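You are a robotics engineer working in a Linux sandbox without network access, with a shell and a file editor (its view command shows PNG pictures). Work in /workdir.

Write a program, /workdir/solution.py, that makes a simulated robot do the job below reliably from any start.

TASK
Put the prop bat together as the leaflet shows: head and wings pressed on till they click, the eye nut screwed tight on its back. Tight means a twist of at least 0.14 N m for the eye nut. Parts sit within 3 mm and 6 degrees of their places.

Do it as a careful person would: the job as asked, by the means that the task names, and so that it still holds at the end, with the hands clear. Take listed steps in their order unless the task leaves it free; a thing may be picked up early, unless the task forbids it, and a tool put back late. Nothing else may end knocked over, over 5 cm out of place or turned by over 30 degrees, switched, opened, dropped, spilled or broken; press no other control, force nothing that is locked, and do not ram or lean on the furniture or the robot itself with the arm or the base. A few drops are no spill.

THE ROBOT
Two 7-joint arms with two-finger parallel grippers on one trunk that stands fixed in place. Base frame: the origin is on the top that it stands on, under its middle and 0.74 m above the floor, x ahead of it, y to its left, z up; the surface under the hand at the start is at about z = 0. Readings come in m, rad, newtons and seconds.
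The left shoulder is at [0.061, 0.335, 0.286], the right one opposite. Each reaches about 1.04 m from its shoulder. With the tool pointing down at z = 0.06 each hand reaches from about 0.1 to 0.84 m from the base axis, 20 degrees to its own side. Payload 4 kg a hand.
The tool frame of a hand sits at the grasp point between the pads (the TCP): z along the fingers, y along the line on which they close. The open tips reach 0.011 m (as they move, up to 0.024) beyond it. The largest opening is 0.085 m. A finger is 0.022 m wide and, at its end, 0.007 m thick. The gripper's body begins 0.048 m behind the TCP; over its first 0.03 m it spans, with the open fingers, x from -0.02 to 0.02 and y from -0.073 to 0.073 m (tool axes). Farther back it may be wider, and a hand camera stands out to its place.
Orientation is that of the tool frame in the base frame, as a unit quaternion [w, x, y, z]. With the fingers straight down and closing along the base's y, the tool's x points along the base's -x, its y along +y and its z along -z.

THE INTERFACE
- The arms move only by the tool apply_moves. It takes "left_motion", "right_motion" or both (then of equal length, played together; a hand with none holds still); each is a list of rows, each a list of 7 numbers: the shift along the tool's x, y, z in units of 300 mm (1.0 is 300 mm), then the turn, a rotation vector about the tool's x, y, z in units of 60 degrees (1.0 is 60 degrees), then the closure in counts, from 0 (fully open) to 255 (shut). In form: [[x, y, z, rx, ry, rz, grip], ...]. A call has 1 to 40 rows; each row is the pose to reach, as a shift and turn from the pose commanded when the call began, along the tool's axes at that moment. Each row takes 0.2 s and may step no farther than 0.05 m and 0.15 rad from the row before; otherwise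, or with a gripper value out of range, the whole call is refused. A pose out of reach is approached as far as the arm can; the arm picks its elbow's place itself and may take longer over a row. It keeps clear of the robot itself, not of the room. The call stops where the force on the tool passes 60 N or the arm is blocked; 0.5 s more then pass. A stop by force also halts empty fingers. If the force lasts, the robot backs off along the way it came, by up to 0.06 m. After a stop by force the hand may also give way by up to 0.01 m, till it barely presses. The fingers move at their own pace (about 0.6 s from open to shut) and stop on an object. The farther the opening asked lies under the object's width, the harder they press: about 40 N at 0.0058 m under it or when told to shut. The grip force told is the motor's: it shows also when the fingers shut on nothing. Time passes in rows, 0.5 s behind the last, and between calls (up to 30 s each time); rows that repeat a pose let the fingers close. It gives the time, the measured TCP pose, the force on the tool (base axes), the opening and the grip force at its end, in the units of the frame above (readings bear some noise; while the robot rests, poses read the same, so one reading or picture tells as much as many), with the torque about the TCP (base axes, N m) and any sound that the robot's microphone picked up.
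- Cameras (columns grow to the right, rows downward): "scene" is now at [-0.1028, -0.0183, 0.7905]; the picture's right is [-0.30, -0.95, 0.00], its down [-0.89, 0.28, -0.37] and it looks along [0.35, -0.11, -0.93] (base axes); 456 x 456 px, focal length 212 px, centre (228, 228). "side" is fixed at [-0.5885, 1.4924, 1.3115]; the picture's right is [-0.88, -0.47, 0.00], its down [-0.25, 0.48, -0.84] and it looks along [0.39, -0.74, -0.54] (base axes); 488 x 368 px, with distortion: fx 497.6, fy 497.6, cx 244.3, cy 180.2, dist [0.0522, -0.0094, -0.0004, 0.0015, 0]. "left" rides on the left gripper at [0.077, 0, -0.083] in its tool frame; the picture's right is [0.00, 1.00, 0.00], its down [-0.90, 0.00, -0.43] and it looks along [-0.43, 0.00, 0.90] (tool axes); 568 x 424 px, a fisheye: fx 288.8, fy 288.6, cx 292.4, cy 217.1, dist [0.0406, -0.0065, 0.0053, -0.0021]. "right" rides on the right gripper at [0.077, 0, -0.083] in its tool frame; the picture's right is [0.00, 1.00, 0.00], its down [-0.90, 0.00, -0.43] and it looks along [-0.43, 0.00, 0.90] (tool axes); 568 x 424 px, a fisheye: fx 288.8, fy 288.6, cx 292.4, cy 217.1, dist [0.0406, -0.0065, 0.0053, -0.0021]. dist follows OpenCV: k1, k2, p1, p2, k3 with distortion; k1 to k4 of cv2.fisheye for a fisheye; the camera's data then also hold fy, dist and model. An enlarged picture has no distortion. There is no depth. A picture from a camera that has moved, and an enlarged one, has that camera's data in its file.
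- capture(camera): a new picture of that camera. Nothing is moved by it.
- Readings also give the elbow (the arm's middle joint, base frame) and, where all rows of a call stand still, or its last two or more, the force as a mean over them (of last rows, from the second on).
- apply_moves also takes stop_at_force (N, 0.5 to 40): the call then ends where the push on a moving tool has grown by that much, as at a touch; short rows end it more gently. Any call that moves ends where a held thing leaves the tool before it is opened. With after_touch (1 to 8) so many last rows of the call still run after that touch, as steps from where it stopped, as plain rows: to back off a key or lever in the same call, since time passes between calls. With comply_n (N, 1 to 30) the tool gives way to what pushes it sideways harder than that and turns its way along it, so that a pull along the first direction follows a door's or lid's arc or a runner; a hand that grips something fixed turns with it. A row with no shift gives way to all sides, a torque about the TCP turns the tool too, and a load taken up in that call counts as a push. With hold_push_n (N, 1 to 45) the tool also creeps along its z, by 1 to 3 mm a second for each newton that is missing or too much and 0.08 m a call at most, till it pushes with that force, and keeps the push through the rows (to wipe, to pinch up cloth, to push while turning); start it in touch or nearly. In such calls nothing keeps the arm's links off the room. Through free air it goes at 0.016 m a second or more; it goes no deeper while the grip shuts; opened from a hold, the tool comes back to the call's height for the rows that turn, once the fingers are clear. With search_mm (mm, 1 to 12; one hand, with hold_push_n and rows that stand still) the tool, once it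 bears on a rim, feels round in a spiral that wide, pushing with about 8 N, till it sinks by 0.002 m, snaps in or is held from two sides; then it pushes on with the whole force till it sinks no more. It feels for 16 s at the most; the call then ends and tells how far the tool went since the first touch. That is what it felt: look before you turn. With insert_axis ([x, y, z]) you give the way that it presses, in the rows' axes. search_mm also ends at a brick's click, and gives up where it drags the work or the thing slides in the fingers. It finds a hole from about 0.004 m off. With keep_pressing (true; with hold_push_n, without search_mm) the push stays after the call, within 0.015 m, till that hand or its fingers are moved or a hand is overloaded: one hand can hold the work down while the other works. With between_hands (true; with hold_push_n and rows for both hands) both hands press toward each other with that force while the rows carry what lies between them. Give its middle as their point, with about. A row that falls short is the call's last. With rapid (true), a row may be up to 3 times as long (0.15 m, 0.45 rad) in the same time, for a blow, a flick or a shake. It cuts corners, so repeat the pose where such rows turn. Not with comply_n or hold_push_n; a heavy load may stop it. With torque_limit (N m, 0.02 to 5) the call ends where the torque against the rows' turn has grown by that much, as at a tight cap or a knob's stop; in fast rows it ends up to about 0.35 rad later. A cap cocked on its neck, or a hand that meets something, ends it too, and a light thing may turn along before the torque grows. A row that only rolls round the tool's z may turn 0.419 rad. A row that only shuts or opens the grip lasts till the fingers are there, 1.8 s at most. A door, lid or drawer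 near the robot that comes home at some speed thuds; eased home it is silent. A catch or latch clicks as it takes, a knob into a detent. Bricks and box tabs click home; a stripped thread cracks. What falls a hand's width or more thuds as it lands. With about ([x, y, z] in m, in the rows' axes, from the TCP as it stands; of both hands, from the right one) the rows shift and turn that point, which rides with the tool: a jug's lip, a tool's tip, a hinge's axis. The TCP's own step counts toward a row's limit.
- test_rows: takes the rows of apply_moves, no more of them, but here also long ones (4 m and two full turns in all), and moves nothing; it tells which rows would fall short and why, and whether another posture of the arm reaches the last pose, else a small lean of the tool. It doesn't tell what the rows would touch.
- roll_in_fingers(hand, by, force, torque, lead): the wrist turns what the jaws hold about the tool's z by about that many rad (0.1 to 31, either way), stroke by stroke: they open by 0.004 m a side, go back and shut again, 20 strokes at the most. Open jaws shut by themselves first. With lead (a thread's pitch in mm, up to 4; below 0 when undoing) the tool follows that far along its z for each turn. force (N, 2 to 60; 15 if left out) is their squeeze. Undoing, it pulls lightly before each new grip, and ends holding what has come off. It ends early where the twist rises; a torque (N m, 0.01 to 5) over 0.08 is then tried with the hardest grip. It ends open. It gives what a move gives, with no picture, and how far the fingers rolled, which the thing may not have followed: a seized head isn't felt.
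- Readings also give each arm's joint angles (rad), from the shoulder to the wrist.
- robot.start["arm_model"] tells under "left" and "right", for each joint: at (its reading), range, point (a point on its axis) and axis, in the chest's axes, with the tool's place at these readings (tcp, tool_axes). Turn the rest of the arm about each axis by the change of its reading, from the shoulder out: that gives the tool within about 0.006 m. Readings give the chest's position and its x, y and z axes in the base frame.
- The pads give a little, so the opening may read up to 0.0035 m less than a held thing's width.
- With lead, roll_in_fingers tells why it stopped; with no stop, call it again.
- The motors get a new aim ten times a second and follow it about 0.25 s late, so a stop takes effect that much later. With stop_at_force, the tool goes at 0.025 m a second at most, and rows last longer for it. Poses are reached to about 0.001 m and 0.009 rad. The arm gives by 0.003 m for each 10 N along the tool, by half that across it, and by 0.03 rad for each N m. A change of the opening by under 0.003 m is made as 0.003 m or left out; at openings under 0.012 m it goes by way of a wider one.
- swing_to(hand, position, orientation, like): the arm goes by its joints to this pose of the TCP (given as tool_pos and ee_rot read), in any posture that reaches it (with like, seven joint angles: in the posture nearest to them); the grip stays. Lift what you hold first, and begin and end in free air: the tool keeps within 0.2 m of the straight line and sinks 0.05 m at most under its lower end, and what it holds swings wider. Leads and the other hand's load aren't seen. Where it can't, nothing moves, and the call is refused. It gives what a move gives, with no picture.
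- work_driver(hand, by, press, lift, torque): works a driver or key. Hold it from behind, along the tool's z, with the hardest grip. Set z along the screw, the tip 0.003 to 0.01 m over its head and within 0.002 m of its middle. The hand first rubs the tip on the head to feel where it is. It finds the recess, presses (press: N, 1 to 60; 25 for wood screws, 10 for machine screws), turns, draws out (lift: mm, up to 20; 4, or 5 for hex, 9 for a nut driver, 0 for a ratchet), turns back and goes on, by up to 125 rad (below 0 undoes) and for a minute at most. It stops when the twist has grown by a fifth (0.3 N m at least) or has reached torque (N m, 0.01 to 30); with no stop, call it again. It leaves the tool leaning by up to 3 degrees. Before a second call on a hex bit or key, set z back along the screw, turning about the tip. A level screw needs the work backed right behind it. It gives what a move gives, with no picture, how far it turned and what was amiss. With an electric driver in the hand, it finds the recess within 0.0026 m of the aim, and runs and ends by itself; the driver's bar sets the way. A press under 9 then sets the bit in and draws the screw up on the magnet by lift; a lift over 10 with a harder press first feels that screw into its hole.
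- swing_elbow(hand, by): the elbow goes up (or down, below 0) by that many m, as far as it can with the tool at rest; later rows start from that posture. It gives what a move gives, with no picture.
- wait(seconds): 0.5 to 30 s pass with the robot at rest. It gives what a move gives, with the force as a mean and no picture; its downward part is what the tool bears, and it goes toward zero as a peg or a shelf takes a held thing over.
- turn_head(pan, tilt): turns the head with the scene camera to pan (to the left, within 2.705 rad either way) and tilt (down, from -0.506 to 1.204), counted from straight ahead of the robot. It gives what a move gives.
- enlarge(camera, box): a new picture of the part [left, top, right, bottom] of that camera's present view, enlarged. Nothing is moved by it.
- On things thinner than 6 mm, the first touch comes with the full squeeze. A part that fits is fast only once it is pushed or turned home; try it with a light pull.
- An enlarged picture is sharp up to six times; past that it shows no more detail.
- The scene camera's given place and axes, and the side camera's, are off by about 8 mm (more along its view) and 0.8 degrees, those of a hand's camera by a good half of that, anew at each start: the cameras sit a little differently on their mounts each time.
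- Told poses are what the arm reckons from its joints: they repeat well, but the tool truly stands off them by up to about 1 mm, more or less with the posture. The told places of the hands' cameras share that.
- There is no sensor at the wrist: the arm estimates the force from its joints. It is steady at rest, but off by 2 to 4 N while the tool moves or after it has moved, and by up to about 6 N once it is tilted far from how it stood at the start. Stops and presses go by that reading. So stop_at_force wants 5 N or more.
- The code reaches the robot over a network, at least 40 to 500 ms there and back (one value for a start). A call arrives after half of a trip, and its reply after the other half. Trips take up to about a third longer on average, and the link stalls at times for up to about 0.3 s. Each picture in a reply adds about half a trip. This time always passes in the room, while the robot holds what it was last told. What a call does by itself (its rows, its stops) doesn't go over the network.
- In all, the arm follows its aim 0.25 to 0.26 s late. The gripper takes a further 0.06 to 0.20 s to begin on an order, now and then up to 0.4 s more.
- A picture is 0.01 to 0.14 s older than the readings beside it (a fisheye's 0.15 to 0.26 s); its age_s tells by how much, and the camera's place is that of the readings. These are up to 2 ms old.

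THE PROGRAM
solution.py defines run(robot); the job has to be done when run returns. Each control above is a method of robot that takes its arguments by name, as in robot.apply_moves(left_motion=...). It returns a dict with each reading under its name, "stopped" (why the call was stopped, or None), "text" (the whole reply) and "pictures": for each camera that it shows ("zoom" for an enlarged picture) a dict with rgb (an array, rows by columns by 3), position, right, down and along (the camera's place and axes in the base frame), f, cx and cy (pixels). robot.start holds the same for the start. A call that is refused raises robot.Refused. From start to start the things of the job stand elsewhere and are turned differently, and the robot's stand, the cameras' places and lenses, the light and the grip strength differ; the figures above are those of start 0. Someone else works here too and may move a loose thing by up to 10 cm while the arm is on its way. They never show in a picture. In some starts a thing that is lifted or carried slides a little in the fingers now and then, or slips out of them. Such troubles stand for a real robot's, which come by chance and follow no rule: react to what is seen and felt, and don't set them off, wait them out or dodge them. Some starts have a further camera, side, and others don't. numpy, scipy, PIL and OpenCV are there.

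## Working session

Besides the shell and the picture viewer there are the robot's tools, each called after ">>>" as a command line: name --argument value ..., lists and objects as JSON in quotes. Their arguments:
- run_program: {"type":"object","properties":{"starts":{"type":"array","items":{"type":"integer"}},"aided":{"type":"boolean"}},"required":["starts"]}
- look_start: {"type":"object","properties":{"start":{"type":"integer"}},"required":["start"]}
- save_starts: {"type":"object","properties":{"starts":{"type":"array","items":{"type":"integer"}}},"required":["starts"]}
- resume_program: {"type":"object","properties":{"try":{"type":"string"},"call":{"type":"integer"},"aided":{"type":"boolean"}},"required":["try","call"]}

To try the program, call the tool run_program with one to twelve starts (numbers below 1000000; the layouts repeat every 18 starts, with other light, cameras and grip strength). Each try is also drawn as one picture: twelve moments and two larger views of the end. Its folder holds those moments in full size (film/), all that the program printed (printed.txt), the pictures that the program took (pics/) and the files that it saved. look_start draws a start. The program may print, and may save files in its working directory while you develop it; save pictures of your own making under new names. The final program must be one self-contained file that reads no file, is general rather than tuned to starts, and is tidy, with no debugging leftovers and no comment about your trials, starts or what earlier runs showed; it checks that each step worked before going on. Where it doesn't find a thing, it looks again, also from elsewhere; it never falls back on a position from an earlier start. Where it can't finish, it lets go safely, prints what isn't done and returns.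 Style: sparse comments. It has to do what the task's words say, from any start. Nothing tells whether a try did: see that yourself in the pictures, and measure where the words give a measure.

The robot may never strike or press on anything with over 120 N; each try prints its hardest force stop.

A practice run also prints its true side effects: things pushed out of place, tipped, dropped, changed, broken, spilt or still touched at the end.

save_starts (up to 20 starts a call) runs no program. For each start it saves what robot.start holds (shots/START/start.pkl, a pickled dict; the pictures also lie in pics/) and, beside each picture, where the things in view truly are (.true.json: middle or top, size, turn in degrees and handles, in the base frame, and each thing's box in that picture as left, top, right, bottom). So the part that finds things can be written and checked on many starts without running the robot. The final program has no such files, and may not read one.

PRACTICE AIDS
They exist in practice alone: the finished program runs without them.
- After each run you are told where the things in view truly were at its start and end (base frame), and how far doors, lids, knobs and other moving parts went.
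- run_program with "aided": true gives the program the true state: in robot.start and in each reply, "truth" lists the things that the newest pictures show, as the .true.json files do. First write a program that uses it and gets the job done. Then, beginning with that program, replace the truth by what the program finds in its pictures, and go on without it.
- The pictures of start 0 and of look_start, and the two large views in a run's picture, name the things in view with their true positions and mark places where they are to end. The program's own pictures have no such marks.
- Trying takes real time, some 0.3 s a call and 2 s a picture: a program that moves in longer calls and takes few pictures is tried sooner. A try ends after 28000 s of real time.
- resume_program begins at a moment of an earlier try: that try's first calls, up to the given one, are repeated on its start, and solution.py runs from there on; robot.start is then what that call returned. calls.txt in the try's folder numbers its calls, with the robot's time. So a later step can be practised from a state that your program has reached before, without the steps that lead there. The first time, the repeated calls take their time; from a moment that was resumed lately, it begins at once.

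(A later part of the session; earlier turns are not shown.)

```bash
cd /workdir && cat src/h_job.py
```

```text
# ---------------------------------------------------------------- the job

WIDE = (8, 8, 6, 4, 4, 2.5, 1.5, 1, 0.6, 0.6)
PEG = 9 * MM
THREAD, PITCH, TURN = 5.5 * MM, 1 * MM, 2 * np.pi
PRESS, PLAY = 3 * MM, 12 * DEG
STATIONS = [(1, -0.2), (1, 0.05), (1, -0.45), (1, -0.7), (0, -0.2), (0, 0.05), (0, 0.3), (0, 0.55)]


class Job:
    def __init__(self, robot):
        self.arms = [Arm(robot, side) for side in ('left', 'right')]
        self.parts = make_parts()
        self.body, self.nut = self.parts[0], self.parts[-1]
        self.planner = Planner(self.arms, self.parts)
        self.tight, self.turned, self.near = False, 0.0, -0.2

    def bring(self, arm, goal):
        """Brings the empty hand to a pose, with the other arm out of the way."""
        obstacles = self.planner.obstacles()
        self.arms[arm is self.arms[0]].park(obstacles)
        arm.swing(goal if goal[2, 3] > arm.HIGH - MM else arm.above(goal), obstacles)
        if arm.count:
            arm.grip(arm.OPEN)
        if goal[2, 3] < arm.HIGH - MM:
            arm.travel(goal, obstacles)

    # Finding

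    def apart_from(self, picture, *parts):
        for other in self.parts:
            if self.planner.where(other) is not None and other not in parts:
                picture = picture.without(other.shape, self.planner.where(other))
        return picture

    def group(self, part):
        return self.planner.bat() if part is self.body else [part]

    def sought(self, picture, part):
        """The picture with all other known things masked, and the shape to look for in it."""
        return self.apart_from(picture, *self.group(part)), self.bat_shape() if part is self.body else part.shape

    def examine(self, arm, part, guess):
        """Looks closely at where a loose part should lie. Gives its pose, or None if it is not there."""
        points = (self.bat_shape() if part is self.body else part.shape).points
        picture, shape = self.sought(arm.look(carry(guess, points), 0.02), part)

        def merit(found):
            return found.matched * (found.seen > 0.4) * spots_agree(picture, shape, found.pose)

        resting, leaning = (10, 10, 0.5, part.wobble, part.wobble, 15), (10, 10, 3, 10, 10, 15)
        best = best_fit(picture, shape, guess, resting, WIDE)
        if merit(best) < part.likeness + 0.15:
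            found = sorted(search(picture, shape, part.rests, shape.centre(guess), 0.025), key=lambda f: -f[0])
            starts = [T for score, T in found if score > 0.7 * found[0][0]]
            best = max([best, *(fit([(picture, shape)], T, resting) for T in starts)], key=merit)
            if merit(best) < part.likeness + 0.1 and part is not self.body:
                other = max((fit([(picture, shape)], T, leaning, WIDE) for T in [guess, *starts]), key=merit)
                best = other if merit(other) > max(merit(best), part.likeness) + 0.12 else best
        return best.pose if merit(best) > part.likeness else None

    def overview(self, arm):
        view = arm.capture()
        if arm.tint is None:
            arm.tint = np.median(warmth(view)[20:220, 200:400])
        view.ground = bare_table(view, arm.tint)
        return view

    def pick_out(self, arm, view, part, places, rests):
        """Searches the view round these places and examines the likeliest finds."""
        picture, shape = self.sought(view, part)
        found = [max(search(picture, shape, rests, place, 0.12), key=lambda f: f[0]) for place in places]
        for score, T in sorted(found, key=lambda f: -f[0])[:2]:
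            if score > 0.6 and part.pose is None:
                part.pose = self.examine(arm, part, T)

    def bat_shape(self):
        hulls = [h / MM for h in self.body.shape.hulls]
        added = [carry(p.seat, h) / MM for p in self.parts if p.mounted and p.push for h in p.shape.hulls]
        return Shape(hulls[:self.body.shape.shown] + added, hulls[self.body.shape.shown:])

    def scan(self, station, x=0.36, every_rest=False):
        """Takes a picture from above the table and looks in it for the parts whose place is not known."""
        arm, y = self.arms[station[0]], station[1]
        side = np.sign(arm.shoulder[1])
        self.bring(arm, flat(x, y, side * np.pi / 2, arm.HIGH) @ FINGERS_DOWN)
        if not arm.calibrated:
            arm.calibrate()
        view = self.overview(arm)
        tiles = [np.array([a, y - side * b, 0]) for a in (0.13, 0.36, 0.55)[:2 + every_rest] for b in (-0.06, 0.15)]
        for part in self.parts:
            if part.pose is None:
                self.pick_out(arm, view, part, tiles, part.rests if every_rest else part.rests[:part.usual])
        return view

    def find_missing(self, parts):
        for x in (0.36, 0.27):
            for station in sorted(STATIONS, key=lambda s: abs(s[1] + 0.1 * s[0] - 0.05 - self.near)):
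                if all(part.pose is not None for part in parts):
                    return
                try:
                    self.scan(station, x, True)
                except Setback:
                    continue

    def survey(self):
        for arm in self.arms:
            arm.rise(self.planner.obstacles())
        views = [self.scan(station) for station in STATIONS]
        self.find_missing(self.parts)
        for view in views:
            for part in self.parts:
                if part.pose is not None:
                    view.ground |= view.without(part.shape, part.pose, 10 * MM).hidden & ~view.hidden
        self.planner.map(*carve(views))

    # Handling

    def take(self, part, move):
        """Picks the part up. Gives its pose in the hand, or None if it lay otherwise than planned for."""
        arm, grasp = move.arm, move.grasp
        planned = part.pose
        hover = raised(planned @ grasp.pose, HOVER)
        upright = flat(*part.shape.centre(planned)[:2], yaw_of(hover @ link(2, np.pi / 2)) + np.pi / 2) @ FINGERS_DOWN
        choice = [hover] + [raised(upright, z) @ pose((-x, 0, 0)) for z in (0.1, 0.15, 0.22) for x in (0.03, -0.02)]
        self.bring(arm, self.viewpoint(arm, choice, self.planner.obstacles(), part.shape, planned))
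        part.pose = self.examine(arm, part, planned)
        if part.pose is None:
            self.near = planned[1, 3]
            return None
        shift, turn = apart(planned @ grasp.pose, part.pose @ grasp.pose)
        if shift > 12 * MM or turn > 15 * DEG:
            return None
        goal = part.pose @ grasp.pose
        lowest = carry(goal, pad_points(grasp.width))[:, 2].min()
        arm.grip(grasp.opening)
        arm.travel(backed_off(goal, 0.04), self.planner.obstacles([part]))
        arm.move(backed_off(goal, 0.005), 0.01, stop_at_force=15)
        arm.settle(backed_off(goal, 0.005))
        if lowest < 1.5 * MM:
            arm.move(raised(goal, 0.5 * MM - lowest))
            stretch = (tip_reach(arm.gap) - tip_reach(grasp.width)) * goal[2, 2]
            goal = raised(arm.touch_down(7 * MM), stretch + 0.3 * MM)
        arm.move(goal)
        arm.grip(0)
        if abs(arm.gap - grasp.width) > 3.5 * MM:
            self.let_go(arm, grasp)
            raise Setback(f'the {part.name} was not gripped well')
        held = inv(arm.pose) @ part.pose
        return pose((0, -(held @ grasp.pose)[1, 3], 0)) @ held

    def let_go(self, arm, grasp):
        arm.grip(grasp.opening)
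        arm.move(backed_off(arm.pose, 0.05))

    def in_hand(self, arm, part, held):
        """Where the part sits in the fingers now."""
        tool = arm.pose
        picture = self.apart_from(arm.look(carry(tool @ held, part.rim)), *self.group(part))
        pivot = tool @ pose((0, 0, tip_reach(arm.gap) - 5 * MM))
        best = fit([(picture, part.shape)], tool @ held, part.play, pivot=pivot)
        for turn in (0, 15, -15, 30, -30):
            if best.matched < 0.75:
                guess = pivot @ pose(turn=(0, turn * DEG, 0)) @ inv(pivot) @ tool @ held
                other = fit([(picture, part.shape)], guess, (5, 0.3, 5, 2, 10, 2), WIDE, pivot)
                best = other if other.matched > best.matched + 0.1 else best
        return inv(tool) @ best.pose if best.matched > 0.6 else held

    def carry_to(self, arm, part, held, goal):
        if arm.pose[2, 3] < goal[2, 3] + 0.2 and carry(arm.pose @ held, part.rim)[:, 2].min() < 0.015:
            arm.move(raised(arm.pose, 0.01 if part is self.body else 0.025))
        group = self.group(part)
        rim = np.vstack([carry(other.seat, other.rim) for other in group]) if part is self.body else part.rim
        arm.travel(goal, self.planner.obstacles(group), carry(held, rim))

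    def set_down(self, arm, part, grasp, held, target):
        self.carry_to(arm, part, held, raised(target @ inv(held), 0.012 if part is self.body else 0.03))
        held = self.in_hand(arm, part, held)
        goal = target @ inv(held)
        goal = raised(goal, max(0, MM - carry(goal, pad_points(grasp.width))[:, 2].min()))
        try:
            arm.move(raised(goal, 0.006), stop_at_force=12)
            arm.settle(raised(goal, 0.006))
            arm.move(raised(goal, -0.5 * MM), 0.003)
        except Setback as setback:
            print(setback)
        self.let_go(arm, grasp)
        part.pose = target

    def viewpoint(self, arm, choice, obstacles, shape, place, load=None):
        """The tool pose from which the shape shows best, and with it the load: a shape and its pose in the hand."""
        def merit(T):
            gap = arm.gap if load else arm.OPEN
            picture = Picture(arm.lens, T @ arm.camera).without(fingers(gap), T)
            if load:
                carried = load[0], T @ load[1]
                seen = min(in_view(picture.without(*carried), shape, place), 0.7)
                seen += 2 * in_view(picture.without(shape, place), *carried)
            else:
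                seen = 4 * in_view(picture, shape, place)
            return seen - 2 * apart(T, choice[0])[0] - 0.5 * arm.strain(T) - obstacles.hand_cost(T, gap)

        return max(choice, key=merit)

    def line_up(self, arm, part, held, seat):
        """Holds the part just over its peg or stud. Gives the tool pose at which it will be home."""
        def home():
            return seats(part, self.body.pose)[seat] @ inv(held)

        bat = self.bat_shape()
        choice = [raised(home() @ pose((x, y, 0)), 0.06) for x in (0, -0.06, 0.06) for y in (0, -0.06, 0.06)]
        self.carry_to(arm, part, held, self.viewpoint(
            arm, choice, self.planner.obstacles([part]), bat, self.body.pose, (part.shape, held)))
        held = self.in_hand(arm, part, held)
        picture = arm.look(carry(self.body.pose, bat.points)).without(part.shape, arm.pose @ held)
        found = best_fit(self.apart_from(picture, part, *self.planner.bat()), bat, self.body.pose,
                         (10, 10, 0.7, 0.2, 0.2, 10), WIDE)
        if found.matched < 0.7:
            self.body.doubted = True
            raise Setback('the body is not where it was')
        self.body.pose = found.pose
        arm.move(raised(home(), 0.05))
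        arm.move(raised(home(), PEG + 4 * MM), stop_at_force=15)
        arm.settle(raised(home(), PEG + 4 * MM))
        return home(), held

    def press_on(self, arm, part, grasp, held):
        for _ in range(3):
            home, held = self.line_up(arm, part, held, 0)
            idle, asked = arm.reading('force')[2], arm.pose[2, 3]
            clicked = False
            while not clicked and arm.reading('force')[2] - idle < part.push and asked > home[2, 3] - 0.018:
                step = max(asked - home[2, 3] - 4 * MM, 1.5 * MM)
                clicked = 'snap' in arm.nudge(-step * UP)['text']
                asked -= step
            arm.nudge(UP * max(arm.pose[2, 3] - asked, 0.1 * MM))
            if clicked:
                part.mounted = True
                return self.let_go(arm, grasp)
            arm.move(raised(arm.pose, 0.03), 0.005)
        raise Setback(f'the {part.name} did not click')

    def twist(self, arm, held, angle):
        """Turns the hand clockwise about the nut. Gives the angle by which the whole bat turned along."""
        axis, stud = flat(*(arm.pose @ held)[:2, 3], 0), self.body.pose @ self.nut.seat
        angles = np.linspace(0, angle, int(angle / 0.12) + 2)
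        arm.follow([axis @ flat(0, 0, -a, -PITCH * a / TURN) @ inv(axis) @ arm.pose for a in [*angles[1:], angle]])
        picture, bat = self.sought(arm.capture(), self.body)
        for along in np.arange(0, angle + DEG, 5 * DEG):
            found = fit([(picture, bat)], stud @ flat(0, 0, -along) @ inv(self.nut.seat), (3, 3, 0.5, 0.2, 0.2, 10),
                        WIDE, stud)
            if found.matched > 0.6:
                along, self.body.pose = wrap(yaw_of(stud) - yaw_of(found.pose)), found.pose
                self.turned += angle - along
                return along
        self.body.doubted = True
        raise Setback('the bat is not where it was')

    def on_stud(self, heading):
        """The nut's pose after the turns made so far."""
        x, y, z = (self.body.pose @ self.nut.seat)[:3, 3]
        return flat(x, y, heading, z + max(THREAD - PITCH * self.turned / TURN, 0))

    def screw_on(self, arm, grasp, held, seat):
        home, held = self.line_up(arm, self.nut, held, seat)
        arm.move(raised(home, THREAD + 2 * MM))
        arm.touch_down(6 * MM)
        self.nut.mounted, self.turned = True, 0.0
        arm.nudge(-PRESS * UP)
        self.twist(arm, held, TURN / 4)
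        arm.nudge(PRESS * UP)
        if not arm.held_fast():
            self.nut.mounted = False
            arm.move(raised(arm.pose, 0.03))
            raise Setback('the thread of the eye nut did not catch')
        self.tighten(arm, grasp, yaw_of(home @ held), TURN / 4)

    def tighten(self, arm, grasp, heading, left=TURN / 2):
        """Half a turn at a time from this heading. Slack fingers, which do not drag the bat about, spin the nut down;
        the last turn is made gripping and pressing."""
        held = inv(grasp.pose)
        for _ in range(18):
            if self.turned < THREAD / PITCH * TURN - 1.2 * TURN:
                arm.grip(grasp.width + 5 * MM)
                self.twist(arm, held, left + PLAY)
                self.turned -= PLAY
            elif self.draw_tight(arm, grasp):
                self.tight = True
                return self.let_go(arm, grasp)
            arm.grip(0.04)
            back = [self.on_stud(heading - angle) @ grasp.pose for angle in np.linspace(TURN / 2, 0, 5)]
            arm.follow(paced([arm.pose, *back[1:]], 0.01, 0.14))
            arm.settle(back[-1])
            left = TURN / 2
        raise Setback('the eye nut did not come tight')

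    def draw_tight(self, arm, grasp):
        """Pressed down, the bat stays put against about twice the twist asked for: the nut is tight once it turns along."""
        arm.grip(0)
        if abs(arm.gap - grasp.width) > 2.5 * MM:
            raise Setback('the eye nut does not sit on the stud')
        arm.nudge(-PRESS * UP)
        follows = [0.0]
        while len(follows) <= 18 and sum(follows[-2:]) < 13 * DEG:
            follows.append(self.twist(arm, inv(grasp.pose), 10 * DEG))
        arm.nudge(PRESS * UP)
        return sum(follows[-2:]) >= 13 * DEG

    def view_bat(self):
        """Brings the handier arm over the bat and finds it anew. Gives the picture, or None if it is gone."""
        obstacles, stud = self.planner.obstacles(), (self.body.pose @ self.nut.seat)[:3, 3]
        choice = [flat(*stud[:2], yaw_of(self.body.pose) + yaw, z) @ FINGERS_DOWN @ pose((-0.04, 0, 0))
                  for z in (0.2, 0.26) for yaw in (np.pi, 0, np.pi / 2, -np.pi / 2)]
        arm = min(self.arms, key=lambda a: min(a.strain(T) for T in choice) + 0.5 * a.parked)
        self.bring(arm, self.viewpoint(arm, choice, obstacles, self.bat_shape(), self.body.pose))
        picture, bat = self.sought(arm.look(carry(self.body.pose, self.bat_shape().points)), self.body)
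        found = best_fit(picture, bat, self.body.pose, (10, 10, 0.7, 0.2, 0.2, 10), WIDE)
        if found.matched < 0.5:
            self.body.doubted = True
            raise Setback('the bat is not where it was')
        self.body.pose = found.pose
        return picture

    def nut_heading(self, picture):
        """How the nut stands on the stud, or None if it is not there."""
        found = max((fit([(picture, self.nut.shape)], self.on_stud(heading), (1, 1, 1.5, 0.2, 0.2, 10), WIDE[5:])
                     for heading in np.arange(0, 180, 12) * DEG), key=lambda f: f.matched)
        return yaw_of(found.pose) if found.matched > 0.55 else None

    def go_on_tightening(self):
        nut = self.nut
        heading = self.nut_heading(self.view_bat())
        if heading is None:
            nut.mounted, nut.pose = False, None
            return
        costs = mount_costs(self.arms, nut, self.body.pose, self.planner.obstacles(self.planner.bat()))
        off = wrap(2 * (heading - np.array([yaw_of(T) for T in seats(nut, self.body.pose)]))) / 2
        seat, k, g = np.unravel_index((np.minimum(costs, 50) + 100 * abs(off)[:, None, None] ** 2).argmin(), costs.shape)
        arm, grasp, heading = self.arms[k], nut.grasps[g], yaw_of(seats(nut, self.body.pose)[seat]) + off[seat]
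        goal = self.on_stud(heading) @ grasp.pose
        self.bring(arm, raised(goal, HOVER))
        arm.grip(0.04)
        try:
            arm.move(goal, stop_at_force=15)
            self.tighten(arm, grasp, heading)
        except Setback:
            self.let_go(arm, grasp)
            raise

    def step(self, move):
        part, arm, grasp = move[:3]
        held = self.take(part, move)
        if held is None:
            return
        source = part.pose
        try:
            if move.seat is None:
                self.set_down(arm, part, grasp, held, move.place)
            elif part.push:
                self.press_on(arm, part, grasp, held)
            else:
                self.screw_on(arm, grasp, held, move.seat)
        except Setback:
            self.empty_hand(arm, part, grasp, held, source)
            raise

    def empty_hand(self, arm, part, grasp, held, source):
        """After a setback: what the hand still holds goes back to where it came from."""
        arm.wait()
        if not part.mounted and arm.gap > 3 * MM:
            try:
                return self.set_down(arm, part, grasp, held, source)
            except Setback:
                arm.wait()
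        if not part.mounted:
            part.pose, self.near = None, arm.pose[1, 3]
        self.let_go(arm, grasp)

    def done(self, part):
        return part.mounted and (self.tight or part is not self.nut)

    def work_on(self, part, ahead=False):
        """Fits the part, or with `ahead` only lays it ready."""
        for _ in range(14):
            if self.body.doubted:
                self.body.doubted, self.near, self.body.pose = False, self.body.pose[1, 3], None
            self.find_missing([self.body, part])
            if self.done(part) or part.pose is None or self.body.pose is None:
                return
            move = None
            try:
                if part.mounted:
                    self.go_on_tightening()
                    continue
                if len(self.planner.bat()) == 1:
                    move = self.planner.body_move()
                move = move or self.planner.next_move(part, ahead) or self.planner.body_move(part)
                if move is None or ahead and move.seat is not None:
                    return
                self.step(move)
            except Setback as setback:
                print(setback)
                if move:
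                    move.part.mishaps[self.arms.index(move.arm), [g is move.grasp for g in move.part.grasps]] += 1

    def assemble(self):
        self.survey()
        for part in self.parts[1:]:
            self.work_on(part, ahead=True)
        for part in self.parts[1:]:
            self.work_on(part)
            if not self.done(part):
                break

    def clear_hands(self):
        for arm in self.arms:
            arm.park(self.planner.obstacles())


def backed_off(T, distance):
    """The pose from which the fingers come to T: up, within the plane of the pads."""
    return pose(distance * unit(UP - T[2, 1] * T[:3, 1])) @ T


def run(robot):
    job = Job(robot)
    try:
        job.assemble()
        job.clear_hands()
    except (Setback, robot.Refused) as trouble:
        print('Stopped:', trouble)
    undone = [part.name for part in job.parts[1:] if not job.done(part)]
    print('Not done: ' + ', '.join(undone) if undone else 'The bat is assembled.')
```

```bash
cd /workdir && cat src/a_math.py src/b_shapes.py src/c_vision.py
```

```text
"""Assembles the prop bat: head, left wing, right wing, eye nut."""
import copy
from collections import namedtuple

import cv2
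import numpy as np
from numpy.linalg import inv, norm
from scipy import ndimage
from scipy.spatial import ConvexHull
from scipy.spatial.transform import Rotation

MM = 1e-3
DEG = np.pi / 180
UP = np.array([0.0, 0.0, 1.0])

Fit = namedtuple('Fit', 'pose matched seen')
Grasp = namedtuple('Grasp', 'pose width opening mounts cost')


class Setback(Exception):
    """A step did not work out and may be tried again."""


# ---------------------------------------------------------------- poses

def pose(at=(0, 0, 0), turn=(0, 0, 0)):
    T = np.eye(4)
    T[:3, :3] = Rotation.from_rotvec(turn).as_matrix()
    T[:3, 3] = at
    return T


def frame(x, y, z, at):
    T = np.eye(4)
    T[:3, :3] = Rotation.from_matrix(np.column_stack([x, y, z])).as_matrix()
    T[:3, 3] = at
    return T


def flat(x, y, yaw, z=0.0):
    return pose((x, y, z), (0, 0, yaw))


def raised(T, dz):
    return pose((0, 0, dz)) @ T


def carry(T, points):
    return points @ np.swapaxes(T[..., :3, :3], -1, -2) + T[..., None, :3, 3]


def turn_of(T):
    return Rotation.from_matrix(T[..., :3, :3]).as_rotvec()


def yaw_of(T):
    return np.arctan2(T[1, 0], T[0, 0])


def wrap(angle):
    return (angle + np.pi) % (2 * np.pi) - np.pi


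def unit(v):
    return np.asarray(v, float) / norm(v)


def apart(A, B):
    return norm(A[:3, 3] - B[:3, 3]), norm(turn_of(inv(A) @ B))


def blend(A, B, share):
    D = inv(A) @ B
    return A @ pose(D[:3, 3] * share, turn_of(D) * share)


FINGERS_DOWN = pose(turn=(np.pi, 0, 0))


# ---------------------------------------------------------------- shapes (mm)

def box(x, y, z):
    return np.array([[a, b, c] for a in x for b in y for c in z], float)


def ball(centre, radii, n=20):
    u, v = np.meshgrid(np.arange(n) * 2 * np.pi / n, np.linspace(-1, 1, n // 2 + 1)[1:-1] * np.pi / 2)
    points = np.c_[(np.cos(u) * np.cos(v)).ravel(), (np.sin(u) * np.cos(v)).ravel(), np.sin(v).ravel()]
    return centre + np.vstack([points, UP, -UP]) * radii


def rod(a, b, radius, n=12):
    axis = unit(np.subtract(b, a))
    u = unit(np.cross(axis, UP if abs(axis[2]) < 0.9 else [0, 1, 0]))
    t = np.arange(n) * 2 * np.pi / n
    rim = radius * (np.outer(np.cos(t), u) + np.outer(np.sin(t), np.cross(axis, u)))
    return np.vstack([a + rim, b + rim])


def mirrored(hulls):
    return [h * [1, -1, 1] for h in hulls]


class Shape:
    """A union of convex hulls; the outline of `extra` ones is not looked for in pictures."""

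    def __init__(self, hulls, extra=(), dark=True, spots=()):
        self.dark, self.shown, self.spots = dark, len(hulls), [h * MM for h in spots]
        self.hulls = [h * MM for h in [*hulls, *extra]]
        self.points = np.vstack(self.hulls)
        self.middle = (self.points.min(0) + self.points.max(0)) / 2
        self.radius = norm(self.points - self.middle, axis=1).max()
        ends, faces = [], []
        for points in self.hulls[:self.shown]:
            hull = ConvexHull(points)
            normal = hull.equations[:, :3]
            for j in range(3):
                other = hull.neighbors[:, j]
                keep = (other > np.arange(len(other))) & ((normal * normal[other]).sum(1) < 0.99999)
                ends.append(points[hull.simplices[keep][:, [(j + 1) % 3, (j + 2) % 3]]])
                faces.append(np.stack([normal[keep], normal[other[keep]]], 1))
        self.ends, self.faces = np.vstack(ends), np.vstack(faces)

    def centre(self, T):
        return carry(T, self.middle[None])[0]


def body_hulls():
    side = [box((4.7, 11.1), (27.8, 34.1), (53, 66.7)),
            rod((-32, 7, 55.3), (-49.8, 16.9, 54), 2), rod((-49.8, 16.9, 54), (-59.7, 14, 50), 2)]
    return [ball((-4, 0, 58), (38.6, 19.7, 17.7), 28), box((20, 57.3), (-8.8, 8.8), (46, 51.2)),
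            box((-0.6, 16.6), (-39.3, 39.3), (51.8, 57.2)), box((45.7, 52), (-3.1, 3.1), (47, 60.6)),
            rod((-12, 0, 65), (-12, 0, 76.8), 7.9, 24), rod((-12, 0, 70), (-12, 0, 82.7), 2.8, 16),
            *side, *mirrored(side)]


def head_shape():
    ear = np.vstack([ball((-1.2, 10.1, 33.5), (3.6, 7.9, 6.8), 8), ball((-1.2, 15.4, 49.2), 0.4, 6)])
    eye = ball((13.2, 7.4, 27), 3, 10)
    return Shape([box((-7.7, 7.7), (-7.7, 7.7), (0, 11.1)), ball((1.9, 0, 22.3), (14.9, 16, 13), 24),
                  ball((15.8, 0, 18.6), (8, 7.5, 6), 16), ear, eye, *mirrored([ear, eye])], spots=[eye, *mirrored([eye])])


def wing_hulls():
    def skin(*corners):
        return np.array([[x, y, z] for x, y in corners for z in (0, 2.1)])

    edge = [(-33.8, 8.3), (-25.8, 28.5), (-25.4, 39.5), (-29.9, 49.1), (-43.7, 61.3), (-28.2, 70.9), (-22, 80.7),
            (-24.4, 93.3), (-28.9, 103.8), (-10.1, 103.5), (-1.6, 107.3), (4.4, 114.4), (11.4, 135), (28.5, 99.2)]
    root, elbow, wrist = (2.2, 8), (8.9, 29.7), (29.1, 60.1)
    ribs = [(wrist, (37.1, 59.4)), (wrist, (-44.3, 61.1)), (wrist, (-28.8, 104.1)), (wrist, (26.8, 99.9)),
            ((26.8, 99.9), (10.3, 134.5))]
    hulls = [box((-7.7, 7.7), (-7.7, 7.7), (0, 15.3)), skin(edge[0], root, elbow), skin(edge[0], wrist, elbow),
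             rod((*root, 2.8), (*elbow, 2.8), 4.4), rod((*elbow, 2.8), (*wrist, 2.8), 4.4)]
    hulls += [skin(wrist, a, b) for a, b in zip(edge, edge[1:])]
    return hulls + [rod((*a, 1.5), (*b, 1.5), 1.7, 8) for a, b in ribs]


def nut_hulls():
    def section(angle):
        t = np.arange(12) * np.pi / 6
        r = 11.4 + 3 * np.cos(t)
        return np.c_[r * np.cos(angle), 3 * np.sin(t), 21.5 + r * np.sin(angle)]

    ring = [np.vstack([section(a), section(a + np.pi / 9)]) for a in np.arange(18) * np.pi / 9]
    return [rod((0, 0, 0), (0, 0, 7.6), 8.5, 24), *ring]


def tip_reach(gap):
    """How far the finger tips stand beyond the TCP at this opening (m)."""
    return np.sqrt(0.0575 ** 2 - (gap / 2 - 0.0057) ** 2) - 0.0332


def fingers(gap):
    h, t = gap / 2 / MM, tip_reach(gap) / MM + 0.4
    y = (h, h + 6.6)
    pad = np.vstack([box((-10.85, 10.85), y, (t - 37.3, t - 4.4)), box((-9.6, 9.6), y, (t - 1.3,)),
                     box((-6.4, 6.4), y, (t,))])
    links = [np.vstack([box((-8, 8), (h + 6, h + 13), (t - 5,)), box((-8, 8), (h + 6, h + 17), (t - 40,))]),
             np.vstack([box((-20, 20), (h + 0.5, h + 15), (t - 58,)), box((-20, 20), (6, 68), (-76,)),
                        box((-14, 14), (h + 1, h + 33), (t - 39, t - 56))])]
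    palm = np.vstack([box((-20, 20), (-33, 33), (-60,)), rod((0, 0, -72), (0, 0, -90), 38)])
    return Shape([pad, *mirrored([pad])], [*links, *mirrored(links), palm])


def hand_points(gap):
    """Points on the finger tips, and on the rest of the hand up to the wrist (m)."""
    def pair(*offsets):
        return [sign * offset for offset in offsets for sign in (-1, 1)]

    h, t = gap / 2 / MM, tip_reach(gap) / MM
    wide = 65 + h / 5
    tips = box((-11, 0, 11), pair(h, h + 12), (t, t - 18))
    rest = [box((-14, 14), pair(h + 17), (t - 30,)), box((-14, 14), pair(h + 28), (t - 40,)),
            box((-16, 0, 16), pair(h / 2 + 45), (-45,)), box((-20, 0, 20), pair(wide, wide / 2), (-68,)),
            box((60, 80, 98), (-22, 0, 22), (-78,)), box((98,), (-22, 22), (-115,)), box((80,), (-45, 0, 45), (-140, -165)),
            box((-55,), (-25, 0, 25), (-80, -120)), rod((0, 0, -100), (0, 0, -150), 47, 12),
            rod((0, 0, -200), (0, 0, -250), 48, 8), rod((0, 0, -295), (0, 0, -340), 55, 8)]
    return tips * MM, np.vstack(rest) * MM


def pad_points(*gaps):
    """The corners of the finger tips at these openings (m)."""
    return np.vstack([box((-0.011, 0.011), (-y, y), (tip_reach(gap),)) for gap in gaps for y in (gap / 2, gap / 2 + 0.007)])


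# ---------------------------------------------------------------- pictures

class Picture:
    def __init__(self, data, camera):
        self.data, self.camera = data, camera
        self.size = data['rgb'].shape[:2]
        self.log = np.log(cv2.GaussianBlur(data['rgb'].astype(np.float32), (0, 0), 1.0) + 12)
        self.hidden = np.zeros(self.size, bool)
        self.ground = np.ones(self.size, bool)

    def project(self, points):
        return project(self.data, self.camera, points)

    def per_metre(self, point):
        return self.data['f'] / norm(point - self.camera[:3, 3])

    def cover(self, hulls, T, grow=0):
        mask = np.zeros(self.size, np.uint8)
        for hull in hulls:
            corners = np.round(self.project(carry(T, hull)).clip(-2e4, 2e4) * 16).astype(np.int32)
            cv2.fillConvexPoly(mask, cv2.convexHull(corners), 1, cv2.LINE_8, 4)
        return cv2.dilate(mask, np.ones((2 * int(grow) + 1,) * 2, np.uint8)) > 0

    def without(self, shape, T, margin=2 * MM):
        """A copy in which this shape hides what lies behind it."""
        other = copy.copy(self)
        other.hidden = self.hidden | self.cover(shape.hulls, T, 2 + margin * self.per_metre(shape.centre(T)))
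        return other


def camera_of(data):
    return frame(*(data[key] for key in ('right', 'down', 'along', 'position')))


def project(lens, camera, points):
    p = carry(inv(camera), points)
    xy = p[..., :2] / np.maximum(p[..., 2:], 1e-3)
    if lens.get('model') == 'fisheye':
        r = norm(xy, axis=-1, keepdims=True) + 1e-12
        t = np.arctan(r)
        xy = xy / r * t * np.polyval([*lens['dist'][::-1], 1], t * t)
    return xy * [lens['f'], lens.get('fy', lens['f'])] + [lens['cx'] - 0.5, lens['cy'] - 0.5]


def sample(image, uv, outside=0):
    return cv2.remap(image.astype(np.float32), np.ascontiguousarray(uv, np.float32), None, cv2.INTER_LINEAR,
                     borderMode=cv2.BORDER_CONSTANT, borderValue=(outside,) * 3)


def gradient(image):
    return np.stack([cv2.Sobel(image, cv2.CV_32F, *way) for way in ((1, 0), (0, 1))], -1) / 8


def outline(picture, shape, T, count=260):
    """Points of the shape's silhouette, their pixels and the outward directions there."""
    eye = carry(inv(T), picture.camera[None, :3, 3])[0]
    facing = np.einsum('ijk,ik->ij', shape.faces, eye - shape.ends[:, 0]) > 0
    rim = facing[:, 0] != facing[:, 1]
    ends, outward = shape.ends[rim], shape.faces[rim].sum(1)
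    chord = np.diff(picture.project(carry(T, ends)), axis=1)[:, 0]
    length = norm(chord, axis=1) + 1e-9
    run = np.cumsum(length)
    at = (np.arange(3 * count) + 0.5) * run[-1] / (3 * count)
    k = np.searchsorted(run, at)
    points = ends[k, 1] + ((run[k] - at) / length[k])[:, None] * (ends[k, 0] - ends[k, 1])
    uv = picture.project(carry(T, points))
    normal = chord[k][:, ::-1] * [1, -1] / length[k, None]
    normal *= np.sign(((picture.project(carry(T, points + 1e-4 * outward[k])) - uv) * normal).sum(1))[:, None]
    keep = sample(picture.cover(shape.hulls, T), (uv + 2 * normal)[None])[0] < 0.5
    keep[0] |= not keep.any()
    return points[keep], uv[keep], normal[keep]


def in_view(picture, shape, T):
    """The share of the shape's outline that the picture can show."""
    points = carry(T, outline(picture, shape, T)[0])
    weight = 1 / np.array([picture.per_metre(point) for point in points])
    return np.average(sample(picture.hidden, picture.project(points)[None], 1)[0] < 0.5, weights=weight)


def find_edges(picture, uv, normal, width, dark):
    """Offset and strength of the best edge within `width` pixels along each normal."""
    steps = np.arange(-width - 4, width + 4.01, 0.5)
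    profile = sample(picture.log, uv[:, None] + steps[:, None] * normal[:, None], np.nan)
    slope = np.nan_to_num(2 * ndimage.gaussian_filter1d(profile, 2.0, axis=1, order=1))
    light = slope.mean(-1)
    colour = ((slope - light[..., None]) ** 2).sum(-1)
    strength = np.sqrt(light ** 2 + 9 * colour) * (np.where(light > 0, 1, 0.25) if dark else 1)
    peak = (strength >= np.roll(strength, 1, 1)) & (strength >= np.roll(strength, -1, 1)) & (abs(steps) <= width)
    score = strength * peak * np.exp(-0.75 * (steps / width) ** 2)
    k, row = score.argmax(1).clip(1, len(steps) - 2), np.arange(len(uv))
    a, b, c = (strength[row, k + j] for j in (-1, 0, 1))
    return steps[k] + (0.25 * (a - c) / np.minimum(a - 2 * b + c, -1e-9)).clip(-0.5, 0.5), b * (score.max(1) > 0)


def fit(sights, T, doubt, widths=(4, 4, 2.5, 2.5, 1.5, 1, 1, 0.6, 0.6), pivot=None):
    """Fits the pose T to the outlines in (picture, shape) pairs, looking `widths` mm to either side in turn.
    `doubt` says how far T may be off along and about the pivot's axes (mm, degrees)."""
    pivot = pose(sights[0][1].centre(T)) if pivot is None else pivot
    first, state = inv(pivot) @ T, np.zeros(6)
    for width in widths:
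        H = np.diag(1 / np.square(np.multiply(doubt, [MM] * 3 + [DEG] * 3)))
        g = -H @ state
        matched = seen = total = 0
        for picture, shape in sights:
            points, uv, normal = outline(picture, shape, T)
            total += len(uv)
            free = sample(picture.hidden, uv[None], 1)[0] < 0.5
            if free.sum() < 8:
                continue
            points, uv, normal = points[free], uv[free], normal[free]
            scale = picture.per_metre(carry(T, points).mean(0))
            pixels = max(2.5, width * MM * scale)
            offset, strength = find_edges(picture, uv, normal, pixels, shape.dark)
            moved = [pivot @ pose(s[:3], s[3:]) @ first for s in state + 1e-5 * np.eye(6)]
            J = ((picture.project(carry(np.array(moved), points)) - uv) * normal).sum(-1).T / 1e-5
            weight = np.minimum(strength / 0.03, 1) / (1 + (offset / (0.3 * pixels)) ** 2)
            weight /= 12 * (0.08 * MM * scale + 0.2) ** 2
            H += J.T @ (J * weight[:, None])
            g += J.T @ (weight * offset)
            matched += np.sum((abs(offset) < 0.4 * MM * scale + 0.6) & (strength > 0.02))
            seen += len(uv)
        state += np.linalg.solve(H, g)
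        T = pivot @ pose(state[:3], state[3:]) @ first
    return Fit(T, matched / max(seen, 1), seen / total)


def best_fit(picture, shape, T, doubt, widths, pivot=None):
    """Like fit, but starts again from close by where the outline has caught on inner edges."""
    best = fit([(picture, shape)], T, doubt, widths, pivot)
    for way in np.vstack([picture.camera[:3, :2].T, -picture.camera[:3, :2].T]) * [1, 1, 0]:
        if 0.3 < best.matched < 0.85:
            other = fit([(picture, shape)], pose(1.5 * MM * way) @ best.pose, doubt, widths[-6:], pivot)
            best = other if other.matched > best.matched + 0.05 else best
    return best


def spots_agree(picture, shape, T):
    """1 if the shape's red spots show just where this pose has them, down to 0.5 if not at all."""
    if not shape.spots:
        return 1.0
    red = (picture.log[..., 0] - picture.log[..., 1] > 0.65) & picture.cover(shape.hulls, T)
    pixel = (MM * picture.per_metre(T[:3, 3])) ** 2
    wrong = np.count_nonzero(red & ~picture.cover(shape.spots, T, 1.5 * pixel ** 0.5))
    for spot in shape.spots:
        centre, outward = carry(T, spot).mean(0), T[:3, :3] @ unit(spot.mean(0) - shape.hulls[1].mean(0))
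        due = picture.cover([spot], T)
        if outward @ unit(picture.camera[:3, 3] - centre) > 0.3 and due.any() and not picture.hidden[due].any():
            wrong += max(0.3 * due.sum() - red[due].sum(), 0)
    return 1 - 0.5 * min(wrong / pixel / 12, 1)


def search(picture, shape, rests, centre, reach):
    """Matches the shape's outline in each rest and heading within `reach` of a place on the table.
    Gives the best score (0 to 1) and pose of each rest."""
    cell = shape.radius / 22
    n, margin, sectors = int(reach / cell) + 1, 36, 16
    ticks = np.arange(-n - margin, n + margin + 1) * cell
    eye = picture.camera[:3, 3]

    def gather(images, places):
        places = np.round(places).astype(int).clip(-margin, margin) + margin
        return sum(im[v:v + 2 * n + 1, u:u + 2 * n + 1] for im, (u, v) in zip(images, places)) / len(places)

    found = []
    for rest in rests:
        middle = shape.centre(rest)
        origin = np.r_[centre[:2], middle[2]]
        uv = picture.project(origin + np.stack([*np.meshgrid(ticks, ticks), np.zeros((len(ticks),) * 2)], -1))
        blurred = cv2.GaussianBlur(picture.log.mean(-1), (0, 0), 0.3 + 0.4 * cell * picture.per_metre(origin))
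        slope = np.nan_to_num(gradient(sample(blurred, uv, np.nan)))
        size = norm(slope, axis=-1)
        weight = np.clip((size - 0.012) / 0.03, 0, 1) * (sample(picture.hidden, uv, 1) < 0.5)
        ground = sample(picture.ground, uv)
        answers = []
        for angle in np.arange(sectors) * 2 * np.pi / sectors:
            agree = slope @ np.float32([np.cos(angle), np.sin(angle)]) / (size + 1e-6)
            agree = (agree.clip(0) if shape.dark else agree) ** 6 * weight
            answers.append(cv2.GaussianBlur(cv2.dilate(agree, np.ones((3, 3))), (0, 0), 0.8))
        to_pixels = (picture.project(origin + cell * np.eye(3)[:2]) - picture.project(origin[None])).T
        best = 0.0, None
        for yaw in np.arange(0, 360, 8) * DEG:
            T = flat(*centre[:2], yaw) @ flat(*-middle[:2], 0) @ rest
            points, _, normal = outline(picture, shape, T, 50)
            ray = carry(T, points) - eye
            at = (eye + ray * (middle[2] - eye[2]) / ray[:, 2:] - origin)[:, :2] / cell
            normal = normal @ to_pixels
            normal /= norm(normal, axis=1, keepdims=True) + 1e-12
            sector = np.round(np.arctan2(normal[:, 1], normal[:, 0]) * sectors / (2 * np.pi)).astype(int) % sectors
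            around = (at * 1.15 + 6 * MM / cell * normal)[::3]
            score = gather([answers[s] for s in sector], at) * gather([ground] * len(around), around).clip(0, 0.4) / 0.4
            v, u = np.unravel_index(score.argmax(), score.shape)
            if score[v, u] > best[0] and len(points) > 15:
                best = float(score[v, u]), pose(((u - n) * cell, (v - n) * cell, 0)) @ T
        found.append(best)
    return found


def warmth(picture):
    return cv2.GaussianBlur(picture.log[..., 0] - picture.log[..., 2], (0, 0), 1.3)


def bare_table(picture, tint):
    """The pixels that show the table top, which has this warmth, or the blue tape on it."""
    off, light = warmth(picture) - tint, picture.log.mean(-1)
    table = (abs(off) < 0.025) & ~picture.hidden
    if table.sum() < 500:
        return np.zeros(picture.size, bool)
    usual = abs(light - np.median(light[table]) + 0.08) < 0.32
    tape = ndimage.binary_opening((off < -0.2) & usual, np.ones((3, 3)))
    labels = ndimage.label(table & usual | ndimage.binary_dilation(tape, np.ones((9, 9))) & ~picture.hidden)[0]
    return (labels > 0) & (np.bincount(labels.ravel()) > 3000)[labels]
```

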